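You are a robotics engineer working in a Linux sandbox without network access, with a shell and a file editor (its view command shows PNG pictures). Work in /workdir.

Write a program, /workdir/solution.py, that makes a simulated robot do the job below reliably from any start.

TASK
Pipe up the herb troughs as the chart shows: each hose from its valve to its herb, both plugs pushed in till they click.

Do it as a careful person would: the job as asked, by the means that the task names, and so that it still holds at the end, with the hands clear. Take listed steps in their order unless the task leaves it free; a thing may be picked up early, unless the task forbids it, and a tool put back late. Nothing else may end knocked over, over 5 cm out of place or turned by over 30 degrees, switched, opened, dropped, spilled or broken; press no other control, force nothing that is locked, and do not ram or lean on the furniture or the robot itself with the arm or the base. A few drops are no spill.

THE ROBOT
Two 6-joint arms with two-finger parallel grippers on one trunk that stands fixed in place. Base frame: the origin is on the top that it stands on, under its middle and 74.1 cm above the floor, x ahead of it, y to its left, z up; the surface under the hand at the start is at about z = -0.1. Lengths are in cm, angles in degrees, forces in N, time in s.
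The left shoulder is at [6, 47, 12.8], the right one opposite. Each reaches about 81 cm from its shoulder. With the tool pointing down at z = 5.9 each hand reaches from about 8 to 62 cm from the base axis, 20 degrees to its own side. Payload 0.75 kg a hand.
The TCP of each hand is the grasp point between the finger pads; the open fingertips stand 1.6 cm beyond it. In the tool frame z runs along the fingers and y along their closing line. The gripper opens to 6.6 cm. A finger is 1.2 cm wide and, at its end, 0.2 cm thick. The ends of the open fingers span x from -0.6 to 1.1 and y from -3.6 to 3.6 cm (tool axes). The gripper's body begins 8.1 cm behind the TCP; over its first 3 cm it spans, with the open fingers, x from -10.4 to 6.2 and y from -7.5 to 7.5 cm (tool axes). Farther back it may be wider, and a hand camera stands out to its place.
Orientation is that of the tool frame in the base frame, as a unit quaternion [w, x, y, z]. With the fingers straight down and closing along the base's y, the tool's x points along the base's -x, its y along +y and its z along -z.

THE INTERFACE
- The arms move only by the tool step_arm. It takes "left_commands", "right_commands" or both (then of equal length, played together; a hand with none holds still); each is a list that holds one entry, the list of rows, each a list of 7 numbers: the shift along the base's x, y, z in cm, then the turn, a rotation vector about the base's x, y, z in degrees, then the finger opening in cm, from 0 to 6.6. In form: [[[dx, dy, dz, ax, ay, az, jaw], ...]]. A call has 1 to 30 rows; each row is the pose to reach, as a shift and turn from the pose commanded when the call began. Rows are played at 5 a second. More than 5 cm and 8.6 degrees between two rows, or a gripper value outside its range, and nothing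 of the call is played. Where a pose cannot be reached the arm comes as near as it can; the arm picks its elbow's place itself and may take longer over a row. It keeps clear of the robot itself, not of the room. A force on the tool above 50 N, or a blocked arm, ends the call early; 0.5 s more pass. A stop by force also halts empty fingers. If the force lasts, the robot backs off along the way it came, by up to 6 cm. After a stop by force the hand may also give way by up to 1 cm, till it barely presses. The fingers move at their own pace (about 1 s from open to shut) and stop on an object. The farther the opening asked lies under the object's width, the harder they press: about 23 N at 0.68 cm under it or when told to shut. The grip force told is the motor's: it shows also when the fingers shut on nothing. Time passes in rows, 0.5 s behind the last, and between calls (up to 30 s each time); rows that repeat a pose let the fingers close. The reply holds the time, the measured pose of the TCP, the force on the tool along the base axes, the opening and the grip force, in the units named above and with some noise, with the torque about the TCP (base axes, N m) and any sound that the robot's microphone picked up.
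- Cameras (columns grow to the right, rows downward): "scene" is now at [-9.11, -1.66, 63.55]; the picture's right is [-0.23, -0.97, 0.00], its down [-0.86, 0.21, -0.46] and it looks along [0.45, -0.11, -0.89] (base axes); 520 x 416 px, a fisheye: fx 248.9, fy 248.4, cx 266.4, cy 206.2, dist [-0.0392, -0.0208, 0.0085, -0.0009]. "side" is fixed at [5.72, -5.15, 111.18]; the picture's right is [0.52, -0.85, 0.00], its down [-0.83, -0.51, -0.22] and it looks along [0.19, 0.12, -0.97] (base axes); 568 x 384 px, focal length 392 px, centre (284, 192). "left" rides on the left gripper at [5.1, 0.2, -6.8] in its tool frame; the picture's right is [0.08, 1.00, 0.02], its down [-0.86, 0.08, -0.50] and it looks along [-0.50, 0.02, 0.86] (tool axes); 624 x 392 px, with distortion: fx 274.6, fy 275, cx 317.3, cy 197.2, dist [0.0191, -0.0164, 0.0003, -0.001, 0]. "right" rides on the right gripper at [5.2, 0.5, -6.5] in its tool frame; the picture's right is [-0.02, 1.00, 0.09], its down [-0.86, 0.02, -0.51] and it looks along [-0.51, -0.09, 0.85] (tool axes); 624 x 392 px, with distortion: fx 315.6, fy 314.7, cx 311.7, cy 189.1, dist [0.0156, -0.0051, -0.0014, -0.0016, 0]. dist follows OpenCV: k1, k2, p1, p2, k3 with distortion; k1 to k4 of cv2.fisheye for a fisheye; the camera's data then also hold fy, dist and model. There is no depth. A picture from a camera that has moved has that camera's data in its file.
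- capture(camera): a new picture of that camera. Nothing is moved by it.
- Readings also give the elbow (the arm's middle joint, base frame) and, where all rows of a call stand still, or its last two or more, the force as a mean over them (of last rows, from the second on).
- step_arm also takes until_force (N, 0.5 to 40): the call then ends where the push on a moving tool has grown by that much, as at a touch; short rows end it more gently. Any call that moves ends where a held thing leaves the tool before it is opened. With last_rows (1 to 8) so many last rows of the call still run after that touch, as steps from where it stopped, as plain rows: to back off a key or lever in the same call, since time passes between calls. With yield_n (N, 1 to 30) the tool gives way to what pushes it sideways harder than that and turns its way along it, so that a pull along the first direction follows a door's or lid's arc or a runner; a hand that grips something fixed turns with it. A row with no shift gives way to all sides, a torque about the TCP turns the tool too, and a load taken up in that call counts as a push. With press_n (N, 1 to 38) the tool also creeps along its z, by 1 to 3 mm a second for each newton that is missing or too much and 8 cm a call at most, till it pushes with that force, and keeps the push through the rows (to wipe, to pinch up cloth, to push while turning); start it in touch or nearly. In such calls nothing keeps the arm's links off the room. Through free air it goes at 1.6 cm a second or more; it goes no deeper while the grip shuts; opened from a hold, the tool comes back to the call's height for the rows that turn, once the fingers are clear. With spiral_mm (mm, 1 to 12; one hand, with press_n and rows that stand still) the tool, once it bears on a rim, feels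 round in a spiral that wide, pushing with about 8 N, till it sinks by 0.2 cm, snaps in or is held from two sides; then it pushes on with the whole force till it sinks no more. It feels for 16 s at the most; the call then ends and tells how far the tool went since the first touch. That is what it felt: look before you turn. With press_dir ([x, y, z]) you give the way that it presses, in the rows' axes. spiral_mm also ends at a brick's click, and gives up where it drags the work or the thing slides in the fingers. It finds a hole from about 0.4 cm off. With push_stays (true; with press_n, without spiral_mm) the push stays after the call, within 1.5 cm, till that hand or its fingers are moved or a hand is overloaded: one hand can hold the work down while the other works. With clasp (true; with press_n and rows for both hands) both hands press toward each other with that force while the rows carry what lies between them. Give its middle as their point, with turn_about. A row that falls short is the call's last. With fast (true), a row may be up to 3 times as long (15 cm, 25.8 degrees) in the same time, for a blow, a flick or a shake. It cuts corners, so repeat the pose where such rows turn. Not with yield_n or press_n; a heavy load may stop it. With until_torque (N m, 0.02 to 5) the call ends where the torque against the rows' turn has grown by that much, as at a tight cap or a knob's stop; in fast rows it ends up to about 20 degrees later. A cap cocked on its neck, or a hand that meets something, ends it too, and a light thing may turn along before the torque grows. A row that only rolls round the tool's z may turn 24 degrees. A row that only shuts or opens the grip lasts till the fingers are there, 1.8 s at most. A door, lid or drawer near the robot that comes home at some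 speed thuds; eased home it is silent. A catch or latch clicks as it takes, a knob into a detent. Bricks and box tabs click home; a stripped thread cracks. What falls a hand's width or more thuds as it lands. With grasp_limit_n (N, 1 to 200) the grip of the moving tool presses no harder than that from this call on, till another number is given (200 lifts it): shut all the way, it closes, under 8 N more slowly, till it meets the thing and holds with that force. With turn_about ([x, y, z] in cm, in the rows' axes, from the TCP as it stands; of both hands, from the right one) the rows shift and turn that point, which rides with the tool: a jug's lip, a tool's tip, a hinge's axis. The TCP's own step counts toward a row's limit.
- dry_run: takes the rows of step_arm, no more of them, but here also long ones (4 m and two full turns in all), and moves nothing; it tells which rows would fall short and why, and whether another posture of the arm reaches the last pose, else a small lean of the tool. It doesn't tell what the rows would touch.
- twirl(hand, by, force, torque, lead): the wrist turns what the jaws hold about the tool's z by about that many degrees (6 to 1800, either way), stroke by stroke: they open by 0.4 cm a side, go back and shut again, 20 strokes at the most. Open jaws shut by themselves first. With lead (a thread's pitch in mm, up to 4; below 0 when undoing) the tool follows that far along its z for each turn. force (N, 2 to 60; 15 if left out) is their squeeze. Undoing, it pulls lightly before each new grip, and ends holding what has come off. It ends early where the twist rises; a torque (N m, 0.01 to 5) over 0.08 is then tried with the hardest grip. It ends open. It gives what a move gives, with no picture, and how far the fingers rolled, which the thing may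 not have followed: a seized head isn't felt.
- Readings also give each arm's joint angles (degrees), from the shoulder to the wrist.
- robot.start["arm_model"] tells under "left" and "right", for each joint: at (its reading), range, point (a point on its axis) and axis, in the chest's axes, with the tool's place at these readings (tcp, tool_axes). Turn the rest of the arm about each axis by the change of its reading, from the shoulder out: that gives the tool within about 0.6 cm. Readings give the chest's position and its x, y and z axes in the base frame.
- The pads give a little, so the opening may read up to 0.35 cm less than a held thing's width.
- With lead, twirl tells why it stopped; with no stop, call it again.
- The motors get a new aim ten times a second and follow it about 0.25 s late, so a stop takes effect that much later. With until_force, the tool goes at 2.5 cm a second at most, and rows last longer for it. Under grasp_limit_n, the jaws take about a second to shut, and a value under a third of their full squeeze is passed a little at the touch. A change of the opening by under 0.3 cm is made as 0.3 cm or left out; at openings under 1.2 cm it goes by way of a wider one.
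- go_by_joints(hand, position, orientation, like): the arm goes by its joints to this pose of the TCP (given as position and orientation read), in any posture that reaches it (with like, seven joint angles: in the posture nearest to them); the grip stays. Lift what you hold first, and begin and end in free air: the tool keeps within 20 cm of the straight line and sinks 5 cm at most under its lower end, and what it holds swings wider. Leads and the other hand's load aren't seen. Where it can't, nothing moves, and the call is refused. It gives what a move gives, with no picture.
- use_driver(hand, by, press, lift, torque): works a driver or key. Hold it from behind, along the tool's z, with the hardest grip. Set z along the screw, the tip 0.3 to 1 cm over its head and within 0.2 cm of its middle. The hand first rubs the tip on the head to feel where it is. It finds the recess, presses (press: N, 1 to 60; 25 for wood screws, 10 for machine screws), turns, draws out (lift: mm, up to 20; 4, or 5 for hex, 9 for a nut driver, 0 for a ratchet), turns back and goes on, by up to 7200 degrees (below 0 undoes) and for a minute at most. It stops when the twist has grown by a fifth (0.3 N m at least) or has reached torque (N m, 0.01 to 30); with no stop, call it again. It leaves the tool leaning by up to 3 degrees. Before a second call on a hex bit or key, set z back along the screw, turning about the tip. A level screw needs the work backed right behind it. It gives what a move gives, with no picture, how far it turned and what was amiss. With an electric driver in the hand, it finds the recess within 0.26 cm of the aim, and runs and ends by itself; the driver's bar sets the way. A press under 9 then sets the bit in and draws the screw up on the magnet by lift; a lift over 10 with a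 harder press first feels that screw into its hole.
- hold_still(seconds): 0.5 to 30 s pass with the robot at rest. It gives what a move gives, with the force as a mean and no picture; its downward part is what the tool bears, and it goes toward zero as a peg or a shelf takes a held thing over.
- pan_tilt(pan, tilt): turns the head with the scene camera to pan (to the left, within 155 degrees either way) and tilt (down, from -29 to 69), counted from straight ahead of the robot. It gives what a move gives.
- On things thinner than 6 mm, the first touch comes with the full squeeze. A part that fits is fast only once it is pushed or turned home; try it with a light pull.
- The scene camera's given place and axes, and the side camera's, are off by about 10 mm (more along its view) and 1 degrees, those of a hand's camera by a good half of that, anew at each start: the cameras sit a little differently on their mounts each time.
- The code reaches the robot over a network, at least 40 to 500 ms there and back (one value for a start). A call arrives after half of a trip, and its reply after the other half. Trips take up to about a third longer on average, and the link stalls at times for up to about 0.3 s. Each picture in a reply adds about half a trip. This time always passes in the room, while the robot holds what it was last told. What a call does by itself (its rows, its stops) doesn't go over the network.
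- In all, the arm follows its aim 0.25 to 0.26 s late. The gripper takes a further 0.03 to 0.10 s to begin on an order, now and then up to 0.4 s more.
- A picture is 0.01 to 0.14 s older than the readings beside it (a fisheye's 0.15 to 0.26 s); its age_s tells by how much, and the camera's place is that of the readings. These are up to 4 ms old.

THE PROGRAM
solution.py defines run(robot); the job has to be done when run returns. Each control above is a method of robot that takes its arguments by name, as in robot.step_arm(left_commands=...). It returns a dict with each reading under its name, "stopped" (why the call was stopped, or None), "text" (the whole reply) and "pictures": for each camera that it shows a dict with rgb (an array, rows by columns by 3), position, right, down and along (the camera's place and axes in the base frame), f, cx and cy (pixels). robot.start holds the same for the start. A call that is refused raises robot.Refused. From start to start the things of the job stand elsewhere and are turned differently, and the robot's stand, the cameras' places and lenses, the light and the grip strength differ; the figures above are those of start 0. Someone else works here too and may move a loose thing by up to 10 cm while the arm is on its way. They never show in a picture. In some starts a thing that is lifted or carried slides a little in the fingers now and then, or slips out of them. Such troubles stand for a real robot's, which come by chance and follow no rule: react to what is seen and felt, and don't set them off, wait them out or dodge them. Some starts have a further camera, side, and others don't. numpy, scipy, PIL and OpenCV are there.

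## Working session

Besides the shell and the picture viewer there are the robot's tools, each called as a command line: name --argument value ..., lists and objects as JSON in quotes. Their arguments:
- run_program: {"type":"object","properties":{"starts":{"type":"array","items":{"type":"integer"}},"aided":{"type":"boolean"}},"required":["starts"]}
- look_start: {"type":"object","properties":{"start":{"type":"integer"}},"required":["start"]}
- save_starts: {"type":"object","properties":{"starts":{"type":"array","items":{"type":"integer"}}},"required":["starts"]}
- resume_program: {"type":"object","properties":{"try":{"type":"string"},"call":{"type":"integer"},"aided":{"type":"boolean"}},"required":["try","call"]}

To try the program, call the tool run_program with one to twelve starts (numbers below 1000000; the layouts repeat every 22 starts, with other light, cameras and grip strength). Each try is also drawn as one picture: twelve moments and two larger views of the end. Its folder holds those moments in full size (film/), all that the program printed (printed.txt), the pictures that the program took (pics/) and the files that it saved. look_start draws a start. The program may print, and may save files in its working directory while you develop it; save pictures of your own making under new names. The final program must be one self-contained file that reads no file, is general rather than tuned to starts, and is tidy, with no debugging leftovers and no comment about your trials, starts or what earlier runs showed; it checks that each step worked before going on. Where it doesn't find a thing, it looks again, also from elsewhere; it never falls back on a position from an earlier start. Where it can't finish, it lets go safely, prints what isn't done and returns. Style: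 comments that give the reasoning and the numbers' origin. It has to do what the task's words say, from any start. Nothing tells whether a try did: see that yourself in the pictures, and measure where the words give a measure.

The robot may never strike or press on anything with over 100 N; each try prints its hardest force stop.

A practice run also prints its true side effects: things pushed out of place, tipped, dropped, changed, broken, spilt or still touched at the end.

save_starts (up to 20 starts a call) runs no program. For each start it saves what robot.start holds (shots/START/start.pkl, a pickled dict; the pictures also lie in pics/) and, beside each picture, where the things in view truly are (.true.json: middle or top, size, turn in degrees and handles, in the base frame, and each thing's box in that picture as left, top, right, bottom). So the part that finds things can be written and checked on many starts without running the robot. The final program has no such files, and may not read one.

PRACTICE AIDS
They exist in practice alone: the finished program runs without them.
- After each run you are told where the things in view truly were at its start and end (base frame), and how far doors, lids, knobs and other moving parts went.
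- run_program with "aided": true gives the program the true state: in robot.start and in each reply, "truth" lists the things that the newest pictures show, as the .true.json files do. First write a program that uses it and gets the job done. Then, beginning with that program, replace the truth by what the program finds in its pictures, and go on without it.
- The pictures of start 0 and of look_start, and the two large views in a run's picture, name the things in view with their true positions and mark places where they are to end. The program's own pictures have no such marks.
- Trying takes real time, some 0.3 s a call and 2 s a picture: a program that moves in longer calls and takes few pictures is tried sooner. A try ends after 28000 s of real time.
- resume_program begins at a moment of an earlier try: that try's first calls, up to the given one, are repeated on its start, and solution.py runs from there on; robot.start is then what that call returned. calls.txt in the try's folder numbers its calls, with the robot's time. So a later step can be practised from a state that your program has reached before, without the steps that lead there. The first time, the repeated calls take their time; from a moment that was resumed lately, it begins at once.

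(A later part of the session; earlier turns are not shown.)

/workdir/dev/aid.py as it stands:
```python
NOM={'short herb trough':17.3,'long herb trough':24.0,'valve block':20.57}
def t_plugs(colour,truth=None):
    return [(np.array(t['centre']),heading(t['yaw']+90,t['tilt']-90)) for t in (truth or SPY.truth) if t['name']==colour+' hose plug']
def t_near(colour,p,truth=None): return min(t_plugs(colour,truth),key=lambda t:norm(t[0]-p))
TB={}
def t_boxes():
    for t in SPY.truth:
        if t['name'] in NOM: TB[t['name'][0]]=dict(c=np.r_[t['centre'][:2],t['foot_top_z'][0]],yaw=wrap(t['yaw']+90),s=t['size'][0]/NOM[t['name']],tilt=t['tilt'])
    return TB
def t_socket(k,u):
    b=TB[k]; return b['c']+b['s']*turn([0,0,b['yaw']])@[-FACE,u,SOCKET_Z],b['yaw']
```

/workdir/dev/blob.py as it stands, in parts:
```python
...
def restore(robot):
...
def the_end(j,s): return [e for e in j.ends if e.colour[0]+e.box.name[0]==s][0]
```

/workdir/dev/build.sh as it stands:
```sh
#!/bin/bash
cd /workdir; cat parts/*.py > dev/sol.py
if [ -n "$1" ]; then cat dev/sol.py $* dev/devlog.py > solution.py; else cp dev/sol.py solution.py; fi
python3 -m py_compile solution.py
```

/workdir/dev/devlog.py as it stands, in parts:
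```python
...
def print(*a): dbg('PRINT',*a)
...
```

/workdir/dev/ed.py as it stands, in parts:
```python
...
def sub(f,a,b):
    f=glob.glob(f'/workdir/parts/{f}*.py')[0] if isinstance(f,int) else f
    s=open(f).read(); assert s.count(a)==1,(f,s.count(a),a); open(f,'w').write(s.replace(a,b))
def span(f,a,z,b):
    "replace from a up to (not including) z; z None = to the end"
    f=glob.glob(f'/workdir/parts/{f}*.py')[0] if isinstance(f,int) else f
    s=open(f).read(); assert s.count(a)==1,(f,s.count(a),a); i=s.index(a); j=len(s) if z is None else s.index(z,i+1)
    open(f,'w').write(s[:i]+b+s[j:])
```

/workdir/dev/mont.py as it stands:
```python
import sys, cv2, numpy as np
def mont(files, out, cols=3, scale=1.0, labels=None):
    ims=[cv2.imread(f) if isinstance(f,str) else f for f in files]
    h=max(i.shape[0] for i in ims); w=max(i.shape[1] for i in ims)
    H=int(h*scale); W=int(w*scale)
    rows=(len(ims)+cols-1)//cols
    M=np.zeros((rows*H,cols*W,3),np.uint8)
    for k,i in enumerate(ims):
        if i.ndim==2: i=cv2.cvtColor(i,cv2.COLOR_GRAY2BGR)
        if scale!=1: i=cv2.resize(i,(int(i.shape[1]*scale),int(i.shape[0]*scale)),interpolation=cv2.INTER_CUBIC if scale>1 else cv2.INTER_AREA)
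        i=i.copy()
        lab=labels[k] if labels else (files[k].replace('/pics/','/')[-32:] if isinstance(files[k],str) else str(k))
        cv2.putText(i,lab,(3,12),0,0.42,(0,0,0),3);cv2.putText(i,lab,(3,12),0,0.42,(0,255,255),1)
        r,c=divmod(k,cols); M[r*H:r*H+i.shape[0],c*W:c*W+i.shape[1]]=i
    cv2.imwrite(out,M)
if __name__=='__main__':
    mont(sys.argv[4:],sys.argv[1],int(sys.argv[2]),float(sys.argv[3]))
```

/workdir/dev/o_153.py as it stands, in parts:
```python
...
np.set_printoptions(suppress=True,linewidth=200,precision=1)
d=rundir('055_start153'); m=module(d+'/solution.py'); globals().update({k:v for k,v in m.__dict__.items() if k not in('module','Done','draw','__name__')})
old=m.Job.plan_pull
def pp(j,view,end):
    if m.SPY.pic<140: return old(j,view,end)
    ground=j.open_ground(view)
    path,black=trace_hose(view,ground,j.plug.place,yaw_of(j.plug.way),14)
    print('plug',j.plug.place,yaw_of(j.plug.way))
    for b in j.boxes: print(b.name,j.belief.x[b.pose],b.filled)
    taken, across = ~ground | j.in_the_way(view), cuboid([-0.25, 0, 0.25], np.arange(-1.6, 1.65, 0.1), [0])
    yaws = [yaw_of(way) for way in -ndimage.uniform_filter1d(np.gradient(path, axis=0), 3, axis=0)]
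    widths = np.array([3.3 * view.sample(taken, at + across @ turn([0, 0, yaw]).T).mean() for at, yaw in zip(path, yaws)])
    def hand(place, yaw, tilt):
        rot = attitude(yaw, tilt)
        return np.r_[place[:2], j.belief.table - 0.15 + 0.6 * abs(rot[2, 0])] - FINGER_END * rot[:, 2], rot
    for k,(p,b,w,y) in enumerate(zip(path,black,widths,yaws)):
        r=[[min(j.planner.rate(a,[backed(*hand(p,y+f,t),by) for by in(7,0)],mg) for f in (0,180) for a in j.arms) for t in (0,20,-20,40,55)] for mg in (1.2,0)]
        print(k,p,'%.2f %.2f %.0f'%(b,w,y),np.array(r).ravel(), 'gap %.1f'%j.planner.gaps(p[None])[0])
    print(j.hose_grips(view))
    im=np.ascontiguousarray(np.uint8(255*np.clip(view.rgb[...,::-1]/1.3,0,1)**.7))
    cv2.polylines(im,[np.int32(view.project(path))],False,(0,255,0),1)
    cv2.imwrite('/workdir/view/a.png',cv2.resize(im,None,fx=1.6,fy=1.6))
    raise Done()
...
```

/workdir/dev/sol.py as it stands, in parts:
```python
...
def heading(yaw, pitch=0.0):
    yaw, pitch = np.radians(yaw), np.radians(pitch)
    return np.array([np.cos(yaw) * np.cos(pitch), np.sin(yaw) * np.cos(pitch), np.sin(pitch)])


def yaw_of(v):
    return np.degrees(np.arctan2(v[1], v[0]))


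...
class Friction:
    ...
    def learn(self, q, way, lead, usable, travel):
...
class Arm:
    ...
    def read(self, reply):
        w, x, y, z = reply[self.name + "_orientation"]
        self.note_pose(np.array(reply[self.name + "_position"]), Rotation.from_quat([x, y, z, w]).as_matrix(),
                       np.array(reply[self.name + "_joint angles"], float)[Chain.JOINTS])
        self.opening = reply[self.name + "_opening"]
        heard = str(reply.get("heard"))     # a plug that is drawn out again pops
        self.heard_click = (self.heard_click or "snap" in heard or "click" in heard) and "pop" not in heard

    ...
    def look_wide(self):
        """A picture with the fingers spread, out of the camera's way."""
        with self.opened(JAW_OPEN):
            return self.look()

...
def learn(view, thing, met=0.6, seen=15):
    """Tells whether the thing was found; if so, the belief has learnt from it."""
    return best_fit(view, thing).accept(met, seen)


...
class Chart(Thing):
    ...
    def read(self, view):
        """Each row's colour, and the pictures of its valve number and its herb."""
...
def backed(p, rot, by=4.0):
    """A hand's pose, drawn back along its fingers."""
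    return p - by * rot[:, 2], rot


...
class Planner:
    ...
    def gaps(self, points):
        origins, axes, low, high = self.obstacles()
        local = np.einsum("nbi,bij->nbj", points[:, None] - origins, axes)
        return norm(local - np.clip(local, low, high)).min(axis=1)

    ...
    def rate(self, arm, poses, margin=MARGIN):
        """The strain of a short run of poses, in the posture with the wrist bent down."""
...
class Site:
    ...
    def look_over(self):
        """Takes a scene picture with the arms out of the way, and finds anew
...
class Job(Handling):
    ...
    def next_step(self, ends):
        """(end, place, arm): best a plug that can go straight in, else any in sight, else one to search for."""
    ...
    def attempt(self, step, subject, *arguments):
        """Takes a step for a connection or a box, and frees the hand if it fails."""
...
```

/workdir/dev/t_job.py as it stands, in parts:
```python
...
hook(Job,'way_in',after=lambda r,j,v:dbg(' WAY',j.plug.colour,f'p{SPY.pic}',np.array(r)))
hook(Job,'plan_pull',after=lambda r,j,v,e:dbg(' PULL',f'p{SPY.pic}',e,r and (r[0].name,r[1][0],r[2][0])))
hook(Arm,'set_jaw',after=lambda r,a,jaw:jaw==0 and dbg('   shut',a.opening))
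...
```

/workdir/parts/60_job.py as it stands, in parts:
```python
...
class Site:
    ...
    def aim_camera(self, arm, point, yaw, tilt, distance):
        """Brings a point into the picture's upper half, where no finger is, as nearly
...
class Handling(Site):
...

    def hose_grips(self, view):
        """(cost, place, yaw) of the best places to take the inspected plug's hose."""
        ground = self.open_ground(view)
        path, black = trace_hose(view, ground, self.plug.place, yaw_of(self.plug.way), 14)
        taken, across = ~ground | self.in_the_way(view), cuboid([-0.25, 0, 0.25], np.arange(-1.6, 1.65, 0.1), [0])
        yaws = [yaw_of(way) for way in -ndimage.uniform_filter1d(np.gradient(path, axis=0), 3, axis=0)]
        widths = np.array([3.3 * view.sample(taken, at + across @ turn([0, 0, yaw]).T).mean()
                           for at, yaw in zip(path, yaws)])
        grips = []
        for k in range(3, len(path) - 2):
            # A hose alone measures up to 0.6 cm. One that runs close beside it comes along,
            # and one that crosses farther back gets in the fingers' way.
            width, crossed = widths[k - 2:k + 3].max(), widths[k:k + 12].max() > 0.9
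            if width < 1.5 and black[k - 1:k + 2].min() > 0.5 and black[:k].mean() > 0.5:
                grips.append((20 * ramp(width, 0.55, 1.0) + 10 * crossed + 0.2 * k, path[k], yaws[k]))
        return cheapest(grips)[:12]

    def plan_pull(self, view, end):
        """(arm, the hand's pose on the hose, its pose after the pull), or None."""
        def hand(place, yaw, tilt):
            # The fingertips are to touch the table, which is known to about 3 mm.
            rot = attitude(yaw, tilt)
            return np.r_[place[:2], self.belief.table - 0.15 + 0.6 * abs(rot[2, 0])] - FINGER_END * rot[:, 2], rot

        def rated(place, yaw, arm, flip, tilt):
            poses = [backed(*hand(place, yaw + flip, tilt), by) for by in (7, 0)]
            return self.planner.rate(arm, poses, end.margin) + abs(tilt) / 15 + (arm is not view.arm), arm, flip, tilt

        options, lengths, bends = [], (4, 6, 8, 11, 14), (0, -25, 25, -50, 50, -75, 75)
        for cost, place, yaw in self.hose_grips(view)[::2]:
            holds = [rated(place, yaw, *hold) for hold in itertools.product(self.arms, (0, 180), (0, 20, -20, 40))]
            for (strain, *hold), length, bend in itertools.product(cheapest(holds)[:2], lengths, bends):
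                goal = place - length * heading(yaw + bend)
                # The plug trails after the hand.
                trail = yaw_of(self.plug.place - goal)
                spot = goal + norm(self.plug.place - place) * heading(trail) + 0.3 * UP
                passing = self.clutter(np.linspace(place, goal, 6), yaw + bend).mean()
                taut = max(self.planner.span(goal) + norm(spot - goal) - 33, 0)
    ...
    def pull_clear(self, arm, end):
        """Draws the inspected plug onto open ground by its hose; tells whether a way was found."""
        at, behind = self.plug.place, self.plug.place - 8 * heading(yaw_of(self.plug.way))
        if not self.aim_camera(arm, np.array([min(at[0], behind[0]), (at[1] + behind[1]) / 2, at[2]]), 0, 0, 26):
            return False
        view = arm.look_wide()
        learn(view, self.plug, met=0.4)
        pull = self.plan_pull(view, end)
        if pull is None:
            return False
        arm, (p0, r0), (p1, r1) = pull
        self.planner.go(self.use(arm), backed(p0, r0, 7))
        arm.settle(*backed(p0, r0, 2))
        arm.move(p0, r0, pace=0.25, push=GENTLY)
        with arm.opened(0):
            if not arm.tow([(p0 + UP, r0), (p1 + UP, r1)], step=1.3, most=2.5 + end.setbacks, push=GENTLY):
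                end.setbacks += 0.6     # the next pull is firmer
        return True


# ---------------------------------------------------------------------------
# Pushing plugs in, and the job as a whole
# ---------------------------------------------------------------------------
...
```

View /workdir/view/a.png

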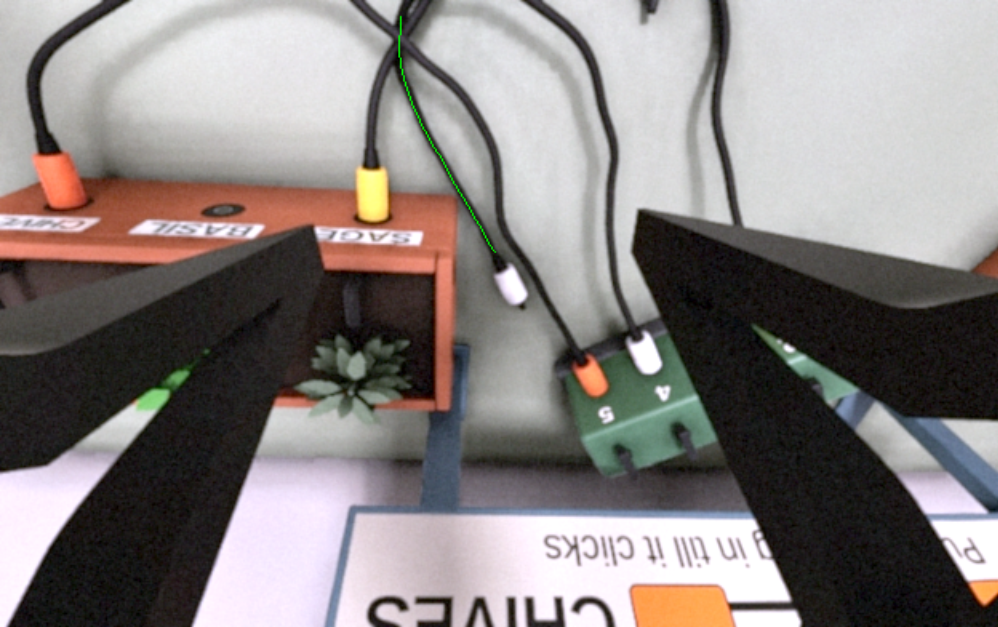

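```bash
cd /workdir/dev; sed -i "s/'draw','__name__'/'draw','__name__','print'/" o_153.py; python3 o_153.py
```

```text
plug [ 53.29 -14.36  -0.21] 23.70703122589226
long trough [ 50.72 -29.41  -5.5 ] {-7.59, 7.59}
short trough [ 57.37  25.78 -30.73] set()
valve block [60.26 -0.34 26.23] {-3.81, 3.81, -7.62}
0 [ 51.21 -15.27  -0.72] 1.00 1.44 24 [inf inf inf inf inf inf inf inf inf inf] gap 2.4
1 [ 50.75 -15.47  -0.72] 1.00 1.89 24 [inf inf inf inf inf inf inf inf inf inf] gap 2.2
2 [ 50.29 -15.68  -0.72] 1.00 1.64 24 [inf inf inf inf inf inf inf inf inf inf] gap 1.9
3 [ 49.83 -15.88  -0.72] 0.99 1.33 25 [inf inf inf inf inf inf inf inf inf inf] gap 1.7
4 [ 49.38 -16.08  -0.72] 0.98 1.40 26 [inf inf inf inf inf inf inf inf inf inf] gap 1.4
5 [ 48.94 -16.32  -0.72] 0.98 1.62 27 [inf inf inf inf inf inf inf inf inf inf] gap 1.2
6 [ 48.5  -16.56  -0.72] 0.98 1.79 26 [inf inf inf inf inf inf inf inf inf inf] gap 0.9
7 [ 48.04 -16.76  -0.72] 0.97 1.86 25 [inf inf inf inf inf inf inf inf inf inf] gap 0.6
8 [ 47.58 -16.96  -0.72] 0.76 1.85 26 [inf inf inf inf inf inf inf inf inf inf] gap 0.4
9 [ 47.15 -17.2   -0.72] 0.39 1.87 27 [inf inf inf inf inf inf inf inf inf inf] gap 0.2
10 [ 46.71 -17.44  -0.72] 0.90 1.72 26 [inf inf inf inf inf inf inf inf inf inf] gap 0.5
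11 [ 46.25 -17.64  -0.72] 0.95 0.97 25 [inf inf inf inf inf inf inf inf inf inf] gap 1.0
12 [ 45.79 -17.84  -0.72] 0.94 0.46 25 [inf inf inf inf inf inf inf inf inf inf] gap 1.4
13 [ 45.33 -18.04  -0.72] 0.93 0.43 26 [inf inf inf inf inf inf inf inf inf inf] gap 1.9
14 [ 44.89 -18.28  -0.72] 0.93 0.41 27 [inf inf inf inf inf inf inf inf inf inf] gap 2.3
15 [ 44.46 -18.52  -0.72] 0.94 0.42 26 [inf inf inf inf inf inf inf inf inf inf] gap 2.7
16 [ 44.   -18.72  -0.72] 0.94 0.42 24 [inf inf inf inf inf inf inf inf inf inf] gap 3.1
17 [ 43.54 -18.93  -0.72] 0.92 0.41 21 [inf inf inf inf inf inf inf inf inf inf] gap 3.6
18 [ 43.07 -19.09  -0.72] 0.94 0.44 20 [inf inf inf inf inf inf inf inf inf inf] gap 3.8
19 [ 42.59 -19.25  -0.72] 0.92 0.39 18 [inf inf inf inf inf inf inf inf inf inf] gap 3.7
20 [ 42.12 -19.41  -0.72] 0.93 0.43 16 [inf inf inf inf inf inf inf inf inf inf] gap 3.6
21 [ 41.63 -19.53  -0.72] 0.97 0.54 14 [inf inf inf inf inf inf inf inf inf inf] gap 3.5
22 [ 41.15 -19.64  -0.72] 0.99 0.98 10 [inf inf inf inf inf inf inf inf  0. inf] gap 3.5
23 [ 40.65 -19.72  -0.72] 0.97 1.62 6 [inf inf inf inf inf inf inf inf  0. inf] gap 3.5
24 [ 40.16 -19.75  -0.72] 0.99 1.98 1 [inf inf inf  0. inf inf  0.  0.  0. inf] gap 3.6
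25 [ 39.66 -19.74  -0.72] 1.00 1.76 -4 [inf inf inf  0. inf inf  0.  0.  0. inf] gap 3.8
26 [ 39.16 -19.69  -0.72] 1.00 1.25 -8 [ inf 0.   0.   0.    inf 0.86 0.   0.   0.    inf] gap 4.0
27 [ 38.67 -19.59  -0.72] 1.00 1.86 -10 [ inf 0.   0.   0.    inf 0.18 0.   0.   0.    inf] gap 4.3
28 [ 38.18 -19.49  -0.72] 0.98 1.78 -11 [1.11 0.   0.   0.    inf 0.   0.   0.   0.    inf] gap 4.6
[(np.float64(12.8), array([ 44.89, -18.28,  -0.72]), np.float64(27.040834946340503)), (np.float64(13.0), array([ 44.46, -18.52,  -0.72]), np.float64(26.20703122589215)), (np.float64(13.2), array([ 44.  , -18.72,  -0.72]), np.float64(23.70703122589218)), (np.float64(13.4), array([ 43.54, -18.93,  -0.72]), np.float64(21.207031225892198)), (np.float64(13.6), array([ 43.07, -19.09,  -0.72]), np.float64(19.539776799314154)), (np.float64(13.8), array([ 42.59, -19.25,  -0.72]), np.float64(17.874285652470252)), (np.float64(31.235705947875978), array([ 45.33, -18.04,  -0.72]), np.float64(26.20703122589215)), (np.float64(33.2881965637207), array([ 42.12, -19.41,  -0.72]), np.float64(16.20703122589214))]
```

```bash
cd /workdir/dev; python3 - <<'E'
s=open('o_153.py').read()
s=s.replace('''        r=[[min(j.planner.rate(a,[backed(*hand(p,y+f,t),by) for by in(7,0)],mg) for f in (0,180) for a in j.arms) for t in (0,20,-20,40,55)] for mg in (1.2,0)]
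        print(k,p,'%.2f %.2f %.0f'%(b,w,y),np.array(r).ravel(), 'gap %.1f'%j.planner.gaps(p[None])[0])
''','''        if not 12<k<22: continue
        def best(sk,t):
            for mg in (1.2,.9,.6,.3,0,-.3,-.6):
                if min(j.planner.rate(a,[backed(*hand(p,y+sk+f,t),by) for by in(7,0)],mg) for f in (0,) for a in j.arms)<np.inf: return mg
            return -9
        print(k,p,*[np.array([best(sk,t) for t in (20,30,40,50)]) for sk in (0,-20,-30,-45,30)])
''')
open('o_153.py','w').write(s)
E
python3 o_153.py | cut -c1-220 | head -14
```

```text
plug [ 53.29 -14.36  -0.21] 23.70703122589226
long trough [ 50.72 -29.41  -5.5 ] {-7.59, 7.59}
short trough [ 57.37  25.78 -30.73] set()
valve block [60.26 -0.34 26.23] {-3.81, 3.81, -7.62}
13 [ 45.33 -18.04  -0.72] [-9 -9 -9 -9] [-9 -9 -9 -9] [-9 -9 -9 -9] [-0.6  0.   0.   0. ] [-9 -9 -9 -9]
14 [ 44.89 -18.28  -0.72] [-9 -9 -9 -9] [-9 -9 -9 -9] [-9.  -9.  -0.6 -9. ] [-0.6 -0.3 -0.3  0. ] [-9 -9 -9 -9]
15 [ 44.46 -18.52  -0.72] [-9 -9 -9 -9] [-9 -9 -9 -9] [-9 -9 -9 -9] [-0.6 -0.3 -0.3  0. ] [-9 -9 -9 -9]
16 [ 44.   -18.72  -0.72] [-9 -9 -9 -9] [-9 -9 -9 -9] [-9 -9 -9 -9] [-9.  -0.6 -0.3 -0.3] [-9 -9 -9 -9]
17 [ 43.54 -18.93  -0.72] [-9 -9 -9 -9] [-9 -9 -9 -9] [-9 -9 -9 -9] [-9.  -0.6 -0.6  0. ] [-9 -9 -9 -9]
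18 [ 43.07 -19.09  -0.72] [-9 -9 -9 -9] [-9.  -9.  -9.  -0.6] [-9.  -9.  -9.  -0.3] [-9.  -9.  -0.3  0.3] [-9.  -9.  -9.  -0.6]
19 [ 42.59 -19.25  -0.72] [-9.  -9.  -9.  -0.6] [-9.  -9.  -9.  -0.3] [-9.  -9.  -0.3  0.3] [-9.  -0.6  0.   0.6] [-9.  -9.  -9.  -0.3]
20 [ 42.12 -19.41  -0.72] [-9.  -9.  -0.6 -0.3] [-9.  -9.  -0.3  0.3] [-9.  -0.6  0.   0.6] [-9.  -0.3  0.6  0.9] [-9.  -9.  -0.6  0. ]
21 [ 41.63 -19.53  -0.72] [-9.  -9.  -0.3  0.3] [-9.  -0.3  0.3  0.9] [-0.6  0.   0.6  1.2] [-0.3  0.3  0.9  1.2] [-9.  -9.  -0.3  0. ]
[(np.float64(12.8), array([ 44.89, -18.28,  -0.72]), np.float64(27.040834946340503)), (np.float64(13.0), array([ 44.46, -18.52,  -0.72]), np.float64(26.20703122589215)), (np.float64(13.2), array([ 44.  , -18.72,  -0.72])
```

```bash
cd /workdir/dev; python3 - <<'E'
import sys; sys.path.insert(0,'/workdir/dev')
from ed import *
sub(60,'''    def hose_grips(self, view):
        """(cost, place, yaw) of the best places to take the inspected plug's hose."""''','''    def hose_grips(self, view, length):
        """(cost, place, yaw) of the best places to take the inspected plug's hose, within that length."""''')
sub(60,"yaw_of(self.plug.way), 14)\n        taken, across","yaw_of(self.plug.way), length)\n        taken, across")
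sub(60,"    def plan_pull(self, view, end):","    def plan_pull(self, view, end, grips):")
sub(60,"in self.hose_grips(view)[::2]:","in grips[::2]:")
span(60,"        at, behind = self.plug.place, self.plug.place - 8","        arm, (p0, r0), (p1, r1) = pull",'''        pull = None
        # Far from the plug the trace may have strayed into another hose, so that is the last resort.
        for length in (14, 24) if end.setbacks >= 1 else (14,):
            at, behind = self.plug.place, self.plug.place - (length - 6) * heading(yaw_of(self.plug.way))
            sight = np.array([min(at[0], behind[0]), (at[1] + behind[1]) / 2, at[2]])
            if pull is None and self.aim_camera(arm, sight, 0, 0, 26):
                view = arm.look_wide()
                learn(view, self.plug, met=0.4)
                pull = self.plan_pull(view, end, self.hose_grips(view, length))
        if pull is None:
            return False
''')
E
sed -n '/def pull_clear/,/return True/p' ../parts/60_job.py; sed -i "s/hook(Job,'plan_pull',after=lambda r,j,v,e:/hook(Job,'plan_pull',after=lambda r,j,v,e,*a:/" t_job.py; cat t_x.py; cat x.sh xo.sh
```

```text
    def pull_clear(self, arm, end):
        """Draws the inspected plug onto open ground by its hose; tells whether a way was found."""
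        pull = None
        # Far from the plug the trace may have strayed into another hose, so that is the last resort.
        for length in (14, 24) if end.setbacks >= 1 else (14,):
            at, behind = self.plug.place, self.plug.place - (length - 6) * heading(yaw_of(self.plug.way))
            sight = np.array([min(at[0], behind[0]), (at[1] + behind[1]) / 2, at[2]])
            if pull is None and self.aim_camera(arm, sight, 0, 0, 26):
                view = arm.look_wide()
                learn(view, self.plug, met=0.4)
                pull = self.plan_pull(view, end, self.hose_grips(view, length))
        if pull is None:
            return False
        arm, (p0, r0), (p1, r1) = pull
        self.planner.go(self.use(arm), backed(p0, r0, 7))
        arm.settle(*backed(p0, r0, 2))
        arm.move(p0, r0, pace=0.25, push=GENTLY)
        with arm.opened(0):
            if not arm.tow([(p0 + UP, r0), (p1 + UP, r1)], step=1.3, most=2.5 + end.setbacks, push=GENTLY):
                end.setbacks += 0.6     # the next pull is firmer
        return True
def test(robot):
    j=restore(robot)
    for _ in range(5):
        j.advance()
        if the_end(j,'yv').clicked: break
#!/bin/bash
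/workdir/dev/build.sh dev/aid.py dev/t_job.py dev/blob.py ${1:-dev/t_x.py}
#!/bin/bash
# shows the newest (resumed) run's output and renames its folder
d=$(ls -d /workdir/runs/* | tail -1); grep -h -v -E "${1:- fit | sight |moveerr}" $d/dbg.txt | cut -c1-220; [[ $d == *start* ]] && mv $d ${d/_start/_x}; true
```

```bash
cd /workdir/dev; cat > t_x.py <<'E'
def test(robot):
    j=restore(robot); e=the_end(j,'wl'); e.setbacks=1
    for _ in range(7):
        j.look_over()
        j.attempt(j.fetch,*j.next_step([e]))
        if e.clicked: break
E
cp blob_153_421.py blob.py; ./x.sh; echo ok
```

```text
ok
```

resume_program --try "055_start153" --call 421

```text
start 153: the program ran to its end; ended at 1280 s after 186 calls; force stops 0; side effects: drip yellow hose is still touched; drip white hose is still touched; picture: runs/056_start153/film.png
truly, at the start (base frame, cm): drip hose with red plugs middle [24.0, 20.1, -0.6]; red hose plug middle [31.2, 30.6, -0.2], turned -55.0 degrees; red hose plug middle [37.3, 20.7, -0.2], turned -66.0 degrees; drip hose with blue plugs middle [21.3, 2.0, -0.4]; blue hose plug middle [27.8, 12.9, -0.2], turned -62.0 degrees; blue hose plug middle [36.1, -0.4, -0.2], turned -84.0 degrees; drip hose with yellow plugs middle [32.4, 2.2, -0.6]; yellow hose plug middle [46.3, 3.8, -0.2], turned -102.0 degrees; yellow hose plug middle [41.3, -4.9, -0.2], turned -99.0 degrees; drip hose with white plugs middle [27.7, -15.7, -0.6]; white hose plug middle [33.2, -5.4, -0.2], turned -51.0 degrees; white hose plug middle [41.6, -13.4, -0.2], turned -67.0 degrees; drip hose with orange plugs middle [21.4, -28.9, -0.6]; orange hose plug middle [34.0, -22.7, -0.2], turned -88.0 degrees; orange hose plug middle [32.1, -35.6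, -0.2], turned -90.0 degrees; short herb trough middle [57.3, 25.8, 5.2], turned -120.0 degrees
truly, at the end (base frame, cm): drip hose with red plugs middle [24.0, 20.1, -0.6]; red hose plug middle [31.2, 30.6, -0.2], turned -55.0 degrees; red hose plug middle [37.3, 20.7, -0.2], turned -66.0 degrees; drip hose with blue plugs middle [18.5, 0.2, -0.5]; blue hose plug middle [28.0, 12.8, -0.2], turned -54.0 degrees; blue hose plug middle [30.2, -9.8, 0.3], turned -109.0 degrees; drip hose with yellow plugs middle [33.1, -12.6, 1.2]; yellow hose plug middle [42.5, -2.6, 3.4], turned -77.0 degrees; yellow hose plug middle [45.4, -21.5, 3.5], turned -97.0 degrees; drip hose with white plugs middle [31.8, -13.3, 0.8]; white hose plug middle [44.3, -9.7, 3.5], turned -76.0 degrees; white hose plug middle [42.4, -18.0, -0.2], turned -93.0 degrees; drip hose with orange plugs middle [34.2, -25.0, 1.5]; valve block middle [49.1, -4.7, 3.6], turned -76.0 degrees; long herb trough middle [50.5, -29.5, 5.4], turned -96.0 degrees; short herb trough middle [57.3, 25.8, 5.2], turned -120.0 degrees
```

```bash
cd /workdir; dev/xo.sh; ls runs/056_x153/pics | grep -v json | tr '\n' ' '
```

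```text
   1     0 CANDS p1 rv(38,21,20) wl(54,-15,10) bv(36,-7,0) rs(32,31,30) bs(28,13,40)
   1     0 FETCH the white plug at the long trough [ 53.65 -14.77  -0.32]
   3   896  WAY white p2 [0.33 0.   3.   1.  ]
   7   903  PULL p3 the white plug at the long trough None
  11   910  PULL p4 the white plug at the long trough ('right', array([ 37.92, -22.1 ,   0.44]), array([ 25.09, -15.68,   0.44]))
  17   932    shut 0.36
  22   938  TUG [ 36.88 -21.57   1.1 ] short 13.18
  27   946 CANDS p5 wl(55,-15,10) rv(38,21,20) bv(36,-7,0) rs(32,31,30) bs(28,13,40)
  27   946 FETCH the white plug at the long trough [ 54.63 -15.23  -0.32]
  29   950  WAY white p6 [1.88 2.5  5.75 1.  ]
  33   958  PULL p7 the white plug at the long trough None
  37   966  PULL p8 the white plug at the long trough ('right', array([ 35.13, -14.9 ,   0.33]), array([ 21.9 , -10.34,   0.33]))
  42   985    shut 0.40
  47   992  TUG [ 34.33 -14.76   1.53] short 13.20
  52  1000 CANDS p9 wl(54,-16,10) rv(38,21,20) bv(36,-7,0) rs(32,31,30) bs(28,13,40)
  52  1000 FETCH the white plug at the long trough [ 54.17 -15.52  -0.32]
  54  1004  WAY white p10 [0. 0. 0. 0.]
  58  1012  PULL p11 the white plug at the long trough None
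  62  1019  PULL p12 the white plug at the long trough ('right', array([ 34.44, -14.54,   0.33]), array([21.24, -9.89,  0.33]))
  68  1038    shut 0.36
  73  1045  TUG [ 33.86 -14.44   1.38] short 13.42
  78  1053 CANDS p13 rv(38,21,20) bv(36,-7,0) wl(54,-16,0) rs(32,31,30) bs(28,13,40)
  78  1053 FETCH the white plug at the long trough [ 53.68 -15.81  -0.32]
  80  1058  WAY white p14 [0.02 0.   0.   0.  ]
  84  1065  PULL p15 the white plug at the long trough None
  88  1072  PULL p16 the white plug at the long trough ('right', array([ 38.25, -21.52,   0.44]), array([ 25.7 , -14.56,   0.44]))
  94  1092    shut 0.17
 100  1100  TUG [ 36.43 -20.61   1.42] short 12.32
 105  1109 CANDS p17 rv(38,21,20) bv(36,-7,0) rs(32,31,30) wl(54,-16,0) bs(28,13,40)
 105  1109 FETCH the white plug at the long trough [ 53.7  -15.81  -0.32]
 107  1113  WAY white p18 [0.03 0.   0.   0.  ]
 111  1121  PULL p19 the white plug at the long trough ('right', array([ 40.6 , -18.57,   0.33]), array([ 27.41, -13.69,   0.33]))
 117  1135    shut 0.73
 122  1142  TUG [ 39.65 -18.41   1.44] short 13.11
 127  1150 CANDS p20 rv(38,21,20) bv(36,-8,-10) rs(32,31,30) wl(53,-16,0) bs(28,13,40)
 127  1150 FETCH the white plug at the long trough [ 53.23 -16.1   -0.33]
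 129  1154  WAY white p21 [0.03 1.   3.25 0.  ]
 133  1162  PULL p22 the white plug at the long trough None
 137  1168  PULL p23 the white plug at the long trough ('right', array([ 37.05, -12.37,   0.31]), array([32.23,  0.77,  0.31]))
 143  1191    shut 0.26
 160  1218 CANDS p24 rv(38,21,20) bv(30,-9,0) rs(32,31,30) bs(28,13,40) wl(45,-18,-10)
 160  1218 FETCH the white plug at the long trough [ 44.7  -17.71  -0.33]
 162  1228  WAY white p25 [0. 0. 0. 0.]
 166  1235  PULL p26 the white plug at the long trough ('right', array([ 38.2 , -16.89,   0.32]), array([ 25.42, -11.17,   0.32]))
 173  1261    shut 0.00
 186  1280 END cpu 70.86 pics 26
473_scene.png 475_right.png 478_right.png 482_right.png 500_scene.png 502_right.png 505_right.png 509_right.png 526_scene.png 528_right.png 531_right.png 535_right.png 553_scene.png 555_right.png 558_right.png 562_right.png 580_scene.png 582_right.png 585_right.png 602_scene.png 604_right.png 607_right.png 611_right.png 636_scene.png 638_right.png 641_right.png 
```

```bash
cd /workdir; python3 - <<'E'
import sys; sys.path.insert(0,'dev')
from mont import mont; import cv2,numpy as np
n='482_right 509_right 535_right 562_right 611_right 641_right'.split()
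mont([np.uint8(255*(cv2.imread(f'runs/056_x153/pics/{k}.png')/255.)**.7) for k in n],'view/a.png',3,0.9,n)
E
```

```text
(no output)
```

View /workdir/view/a.png

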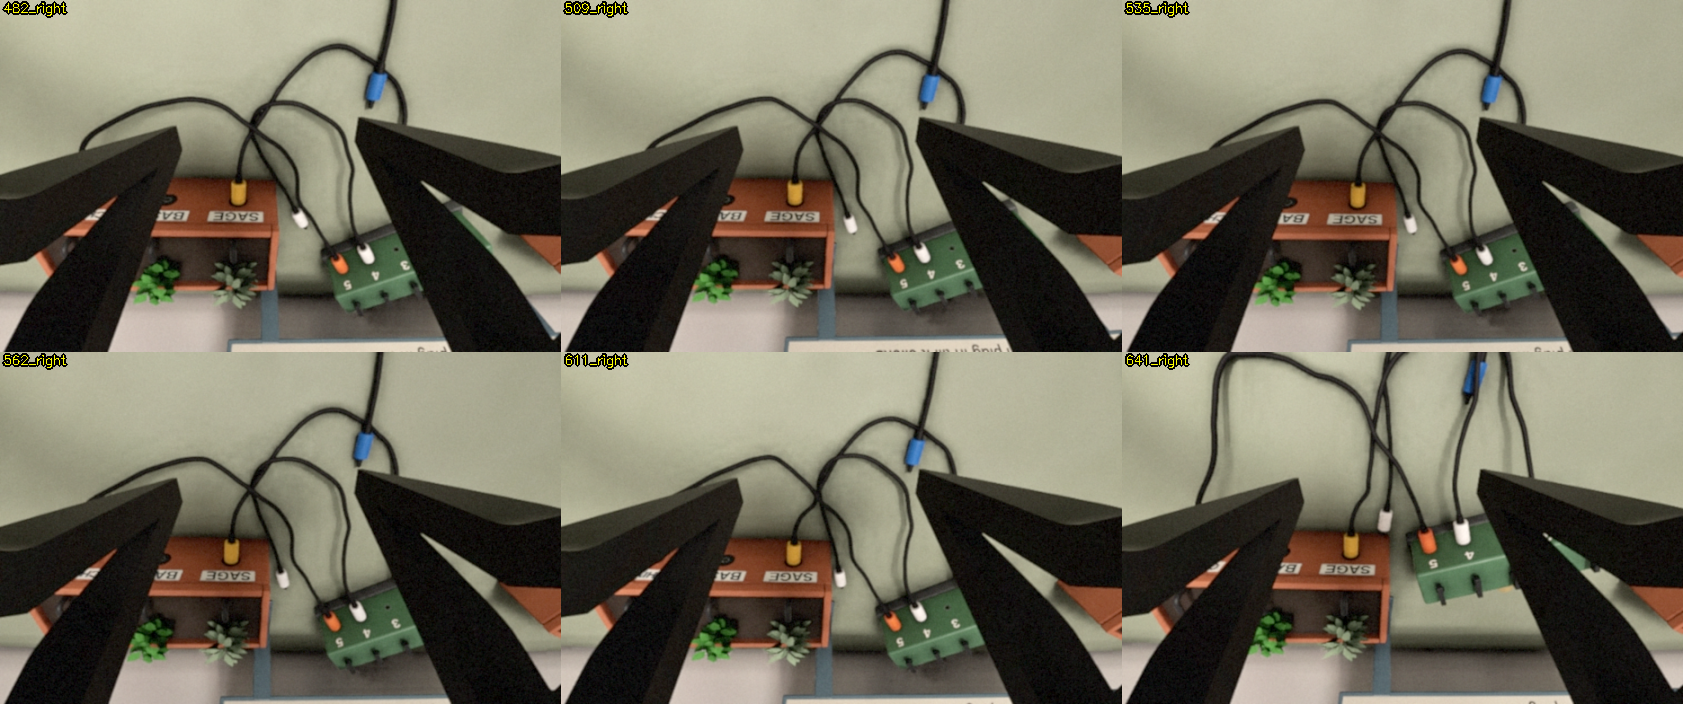

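```bash
cd /workdir/dev; python3 - <<'E'
import sys; sys.path.insert(0,'/workdir/dev')
from ed import *
new=open('/workdir/parts/60_job.py').read(); old=open('/workdir/dev/parts_055/60_job.py').read()
a,b=old.index('    def hose_grips'),old.index('# Pushing plugs in, and the job')
c,d=new.index('    def hose_grips'),new.index('# Pushing plugs in, and the job')
open('/workdir/parts/60_job.py','w').write(new[:c]+old[a:b]+new[d:])
E
diff ../parts/60_job.py parts_055/60_job.py; ./b.sh; cat o_ord.py | head -40; cat tracks.py | head -30; grep -h "CANDS\|FETCH\|CONNECT\|PULL" ../runs/055_start153/dbg.txt | head -24 | cut -c1-200; ls ../runs | sed 's/_start.*//' | sort | uniq -c | tail -32 | tr '\n' ' '
```

```text
98,100c98
<         (p, rot), rest = arm.pose(), self.rest_pose(arm)
<         # It rises over the first quarter of the way: an arm that starts stretched cannot go straight up.
<         arm.move(*rest, via=[(p + (rest[0] - p) * [0.25, 0.25, 1], rot)])
---
>         arm.move(*self.rest_pose(arm), via=[(arm.pose()[0] * [1, 1, 0] + 28 * UP, arm.pose()[1])])
from fake import *
for s in (list(map(int,sys.argv[1:])) or sorted(LY)):
    J=job(s); t=time.process_time(); out=[]
    ends=J.ends[:5]
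    while ends:
        h=[max(J.hindrance(e),1.5) for e in ends]; ok=[e for e,x in zip(ends,h) if x==min(h)]
        e=max(ok,key=J.hindrance); g=J.grips_for(e)
        out.append(f"{e.colour[0]}:{g[0][0]:.1f}{g[0][1].name[0]}{g[0][2]}/{J.approach(g[0][1],e,g[0][2])[1]}(h{J.hindrance(e):.1f},{len(ok)}/{len(ends)})" if g else e.colour[0]+':NONE'); e.box.filled.add(e.y); ends.remove(e)
    for e in J.ends[5:]:
        g=J.grips_for(e)
        if not g or g[0][0]>3.5: out.append(f"{e.colour[0]}{e.box.name[0]}:"+(f"{g[0][0]:.1f}{g[0][1].name[0]}{g[0][2]}/{J.approach(g[0][1],e,g[0][2])[1]}" if g else 'NONE'))
    print(s,*out,f'{time.process_time()-t:.0f}s')
"""tracks.py RUNDIR...: dumps believed tracks of all moves, with box poses -> dump2/tr_*.pkl"""
import sys,inspect; sys.path.insert(0,'/workdir/dev')
from replay import *
for name in sys.argv[1:]:
    name,*last=name.split(':'); d=rundir(name); m=module(d+'/solution.py'); J=[]; T=[]; init=m.Job.__init__
    def i2(s,r,init=init): J.append(s); init(s,r)
    m.Job.__init__=i2; mv=m.Arm.move; R=Replay(d,int(last[0]) if last else 1e9)
    def move(a,p,rot,via=(),pace=1.0,push=None,mv=mv):
        j=J[0]; tr=a.chain.follow(a.q,m.between([a.pose(),*via,(p,rot)],1.5,4)); f=sys._getframe(1); who=[]
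        while f and len(who)<3:
            if f.f_code.co_name not in('g','<genexpr>','go','attempt'): who.append(f.f_code.co_name)
            f=f.f_back
        rec=dict(n=R.k+1,arm=a.name,who=who,track=tr,jaw=a.opening,boxes=np.array([j.belief.x[b.pose] for b in j.boxes]),room=j.belief.x[j.belief.room].copy()); T.append(rec)
        try: return mv(a,p,rot,via,pace,push)
        finally: rec['end']=a.q.copy()
    m.Arm.move=move
    try: m.run(R)
    except (Done,RuntimeError): pass
    out=[]
    for r in T:
        a=J[0].arms[r['arm']=='right']
        if r['track'] is not None: r['poses']=[a.chain.pose(q) for q in [*r['track'],r['end']]]; out.append(r)
    pickle.dump(out,open(f'/workdir/dump2/tr_{name}.pkl','wb')); print(name,len(out))
  48    76 CANDS p18 yv(46,4,-10) wv(33,-5,40) wl(42,-14,20) ov(34,-23,0) ol(32,-36,0) yl(41,-5,-10) bv(36,-0,10) bs(28,13,30) rv(38,20,20) rs(31,30,30)
  48    76 FETCH the yellow plug at the valve block [46.12  3.64 -0.53]
  63   115  CONNECT the yellow plug at the valve block 3.81 [  2.11 -40.    -4.     3.  ]
 113   243 CANDS p46 wv(34,-7,30) wl(42,-14,20) ov(34,-23,0) rv(38,20,20) ol(32,-35,0) yl(42,-7,-10) bv(36,-0,10) rs(32,30,30) bs(28,13,30)
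 113   243 FETCH the yellow plug at the long trough [42.27 -7.17 -0.46]
 128   266  CONNECT the yellow plug at the long trough 7.59 [  0.11 -10.    -4.     3.  ]
 179   374 CANDS p69 wv(35,-8,30) ov(34,-23,0) rv(38,20,20) ol(32,-35,0) wl(42,-13,20) bv(36,-6,0) rs(32,30,30) bs(28,13,40)
 179   374 FETCH the orange plug at the valve block [ 33.95 -22.72  -0.41]
 198   401  CONNECT the orange plug at the valve block -7.62 [  2.51 -20.    -4.     3.  ]
 240   489 CANDS p90 ol(33,-36,-100) wv(35,-8,30) rv(38,21,20) wl(41,-13,-180) bv(36,-6,0) rs(32,31,30) bs(28,13,40)
 240   489 FETCH the orange plug at the long trough [ 33.49 -36.02  -0.39]
 256   515  CONNECT the orange plug at the long trough -7.59 [  0.16 -10.    -4.     3.  ]
 315   649 CANDS p116 wv(35,-8,30) rv(38,21,20) wl(42,-13,20) bv(36,-6,0) rs(31,30,30) bs(28,13,40)
 315   649 FETCH the white plug at the valve block [35.09 -8.09 -0.34]
 321   661  PULL p118 the white plug at the valve block ('right', array([ 30.39, -10.5 ,   0.31]), array([ 24.6 , -12.07,   0.31]))
 337   695 CANDS p119 wv(30,-8,40) rv(38,21,20) wl(40,-14,30) bv(36,-7,-10) rs(32,31,30) bs(28,13,40)
 337   695 FETCH the white plug at the valve block [29.85 -8.31 -0.34]
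 354   721  CONNECT the white plug at the valve block -3.81 [  0.32 -10.    -4.     3.  ]
 422   886 CANDS p146 wl(54,-15,10) rv(38,21,20) bv(36,-7,0) rs(32,31,30) bs(28,13,40)
 422   886 FETCH the white plug at the long trough [ 53.65 -14.77  -0.32]
 428   899  PULL p148 the white plug at the long trough None
 431   903 CANDS p149 rv(38,21,20) bv(36,-7,0) wl(54,-15,20) rs(32,31,30) bs(28,13,40)
 431   903 FETCH the white plug at the long trough [ 53.66 -14.77  -0.32]
 437   915  PULL p151 the white plug at the long trough None
      3 025       1 026_x39       1 027_x39       1 028_x39       1 029_x39       1 030_x39       1 031_x39       1 032_x39       6 033      12 034      12 035       1 036      12 037       1 038_x39       1 039_x55      12 040       1 041_x63       1 042_x63      12 043       1 044_x71       1 045_x71       1 046_x71       1 047_x85       6 048      12 049       1 050_x99       1 051_x99       1 052_x99       1 053_x99       1 054_x99      12 055       1 056_x153 
```

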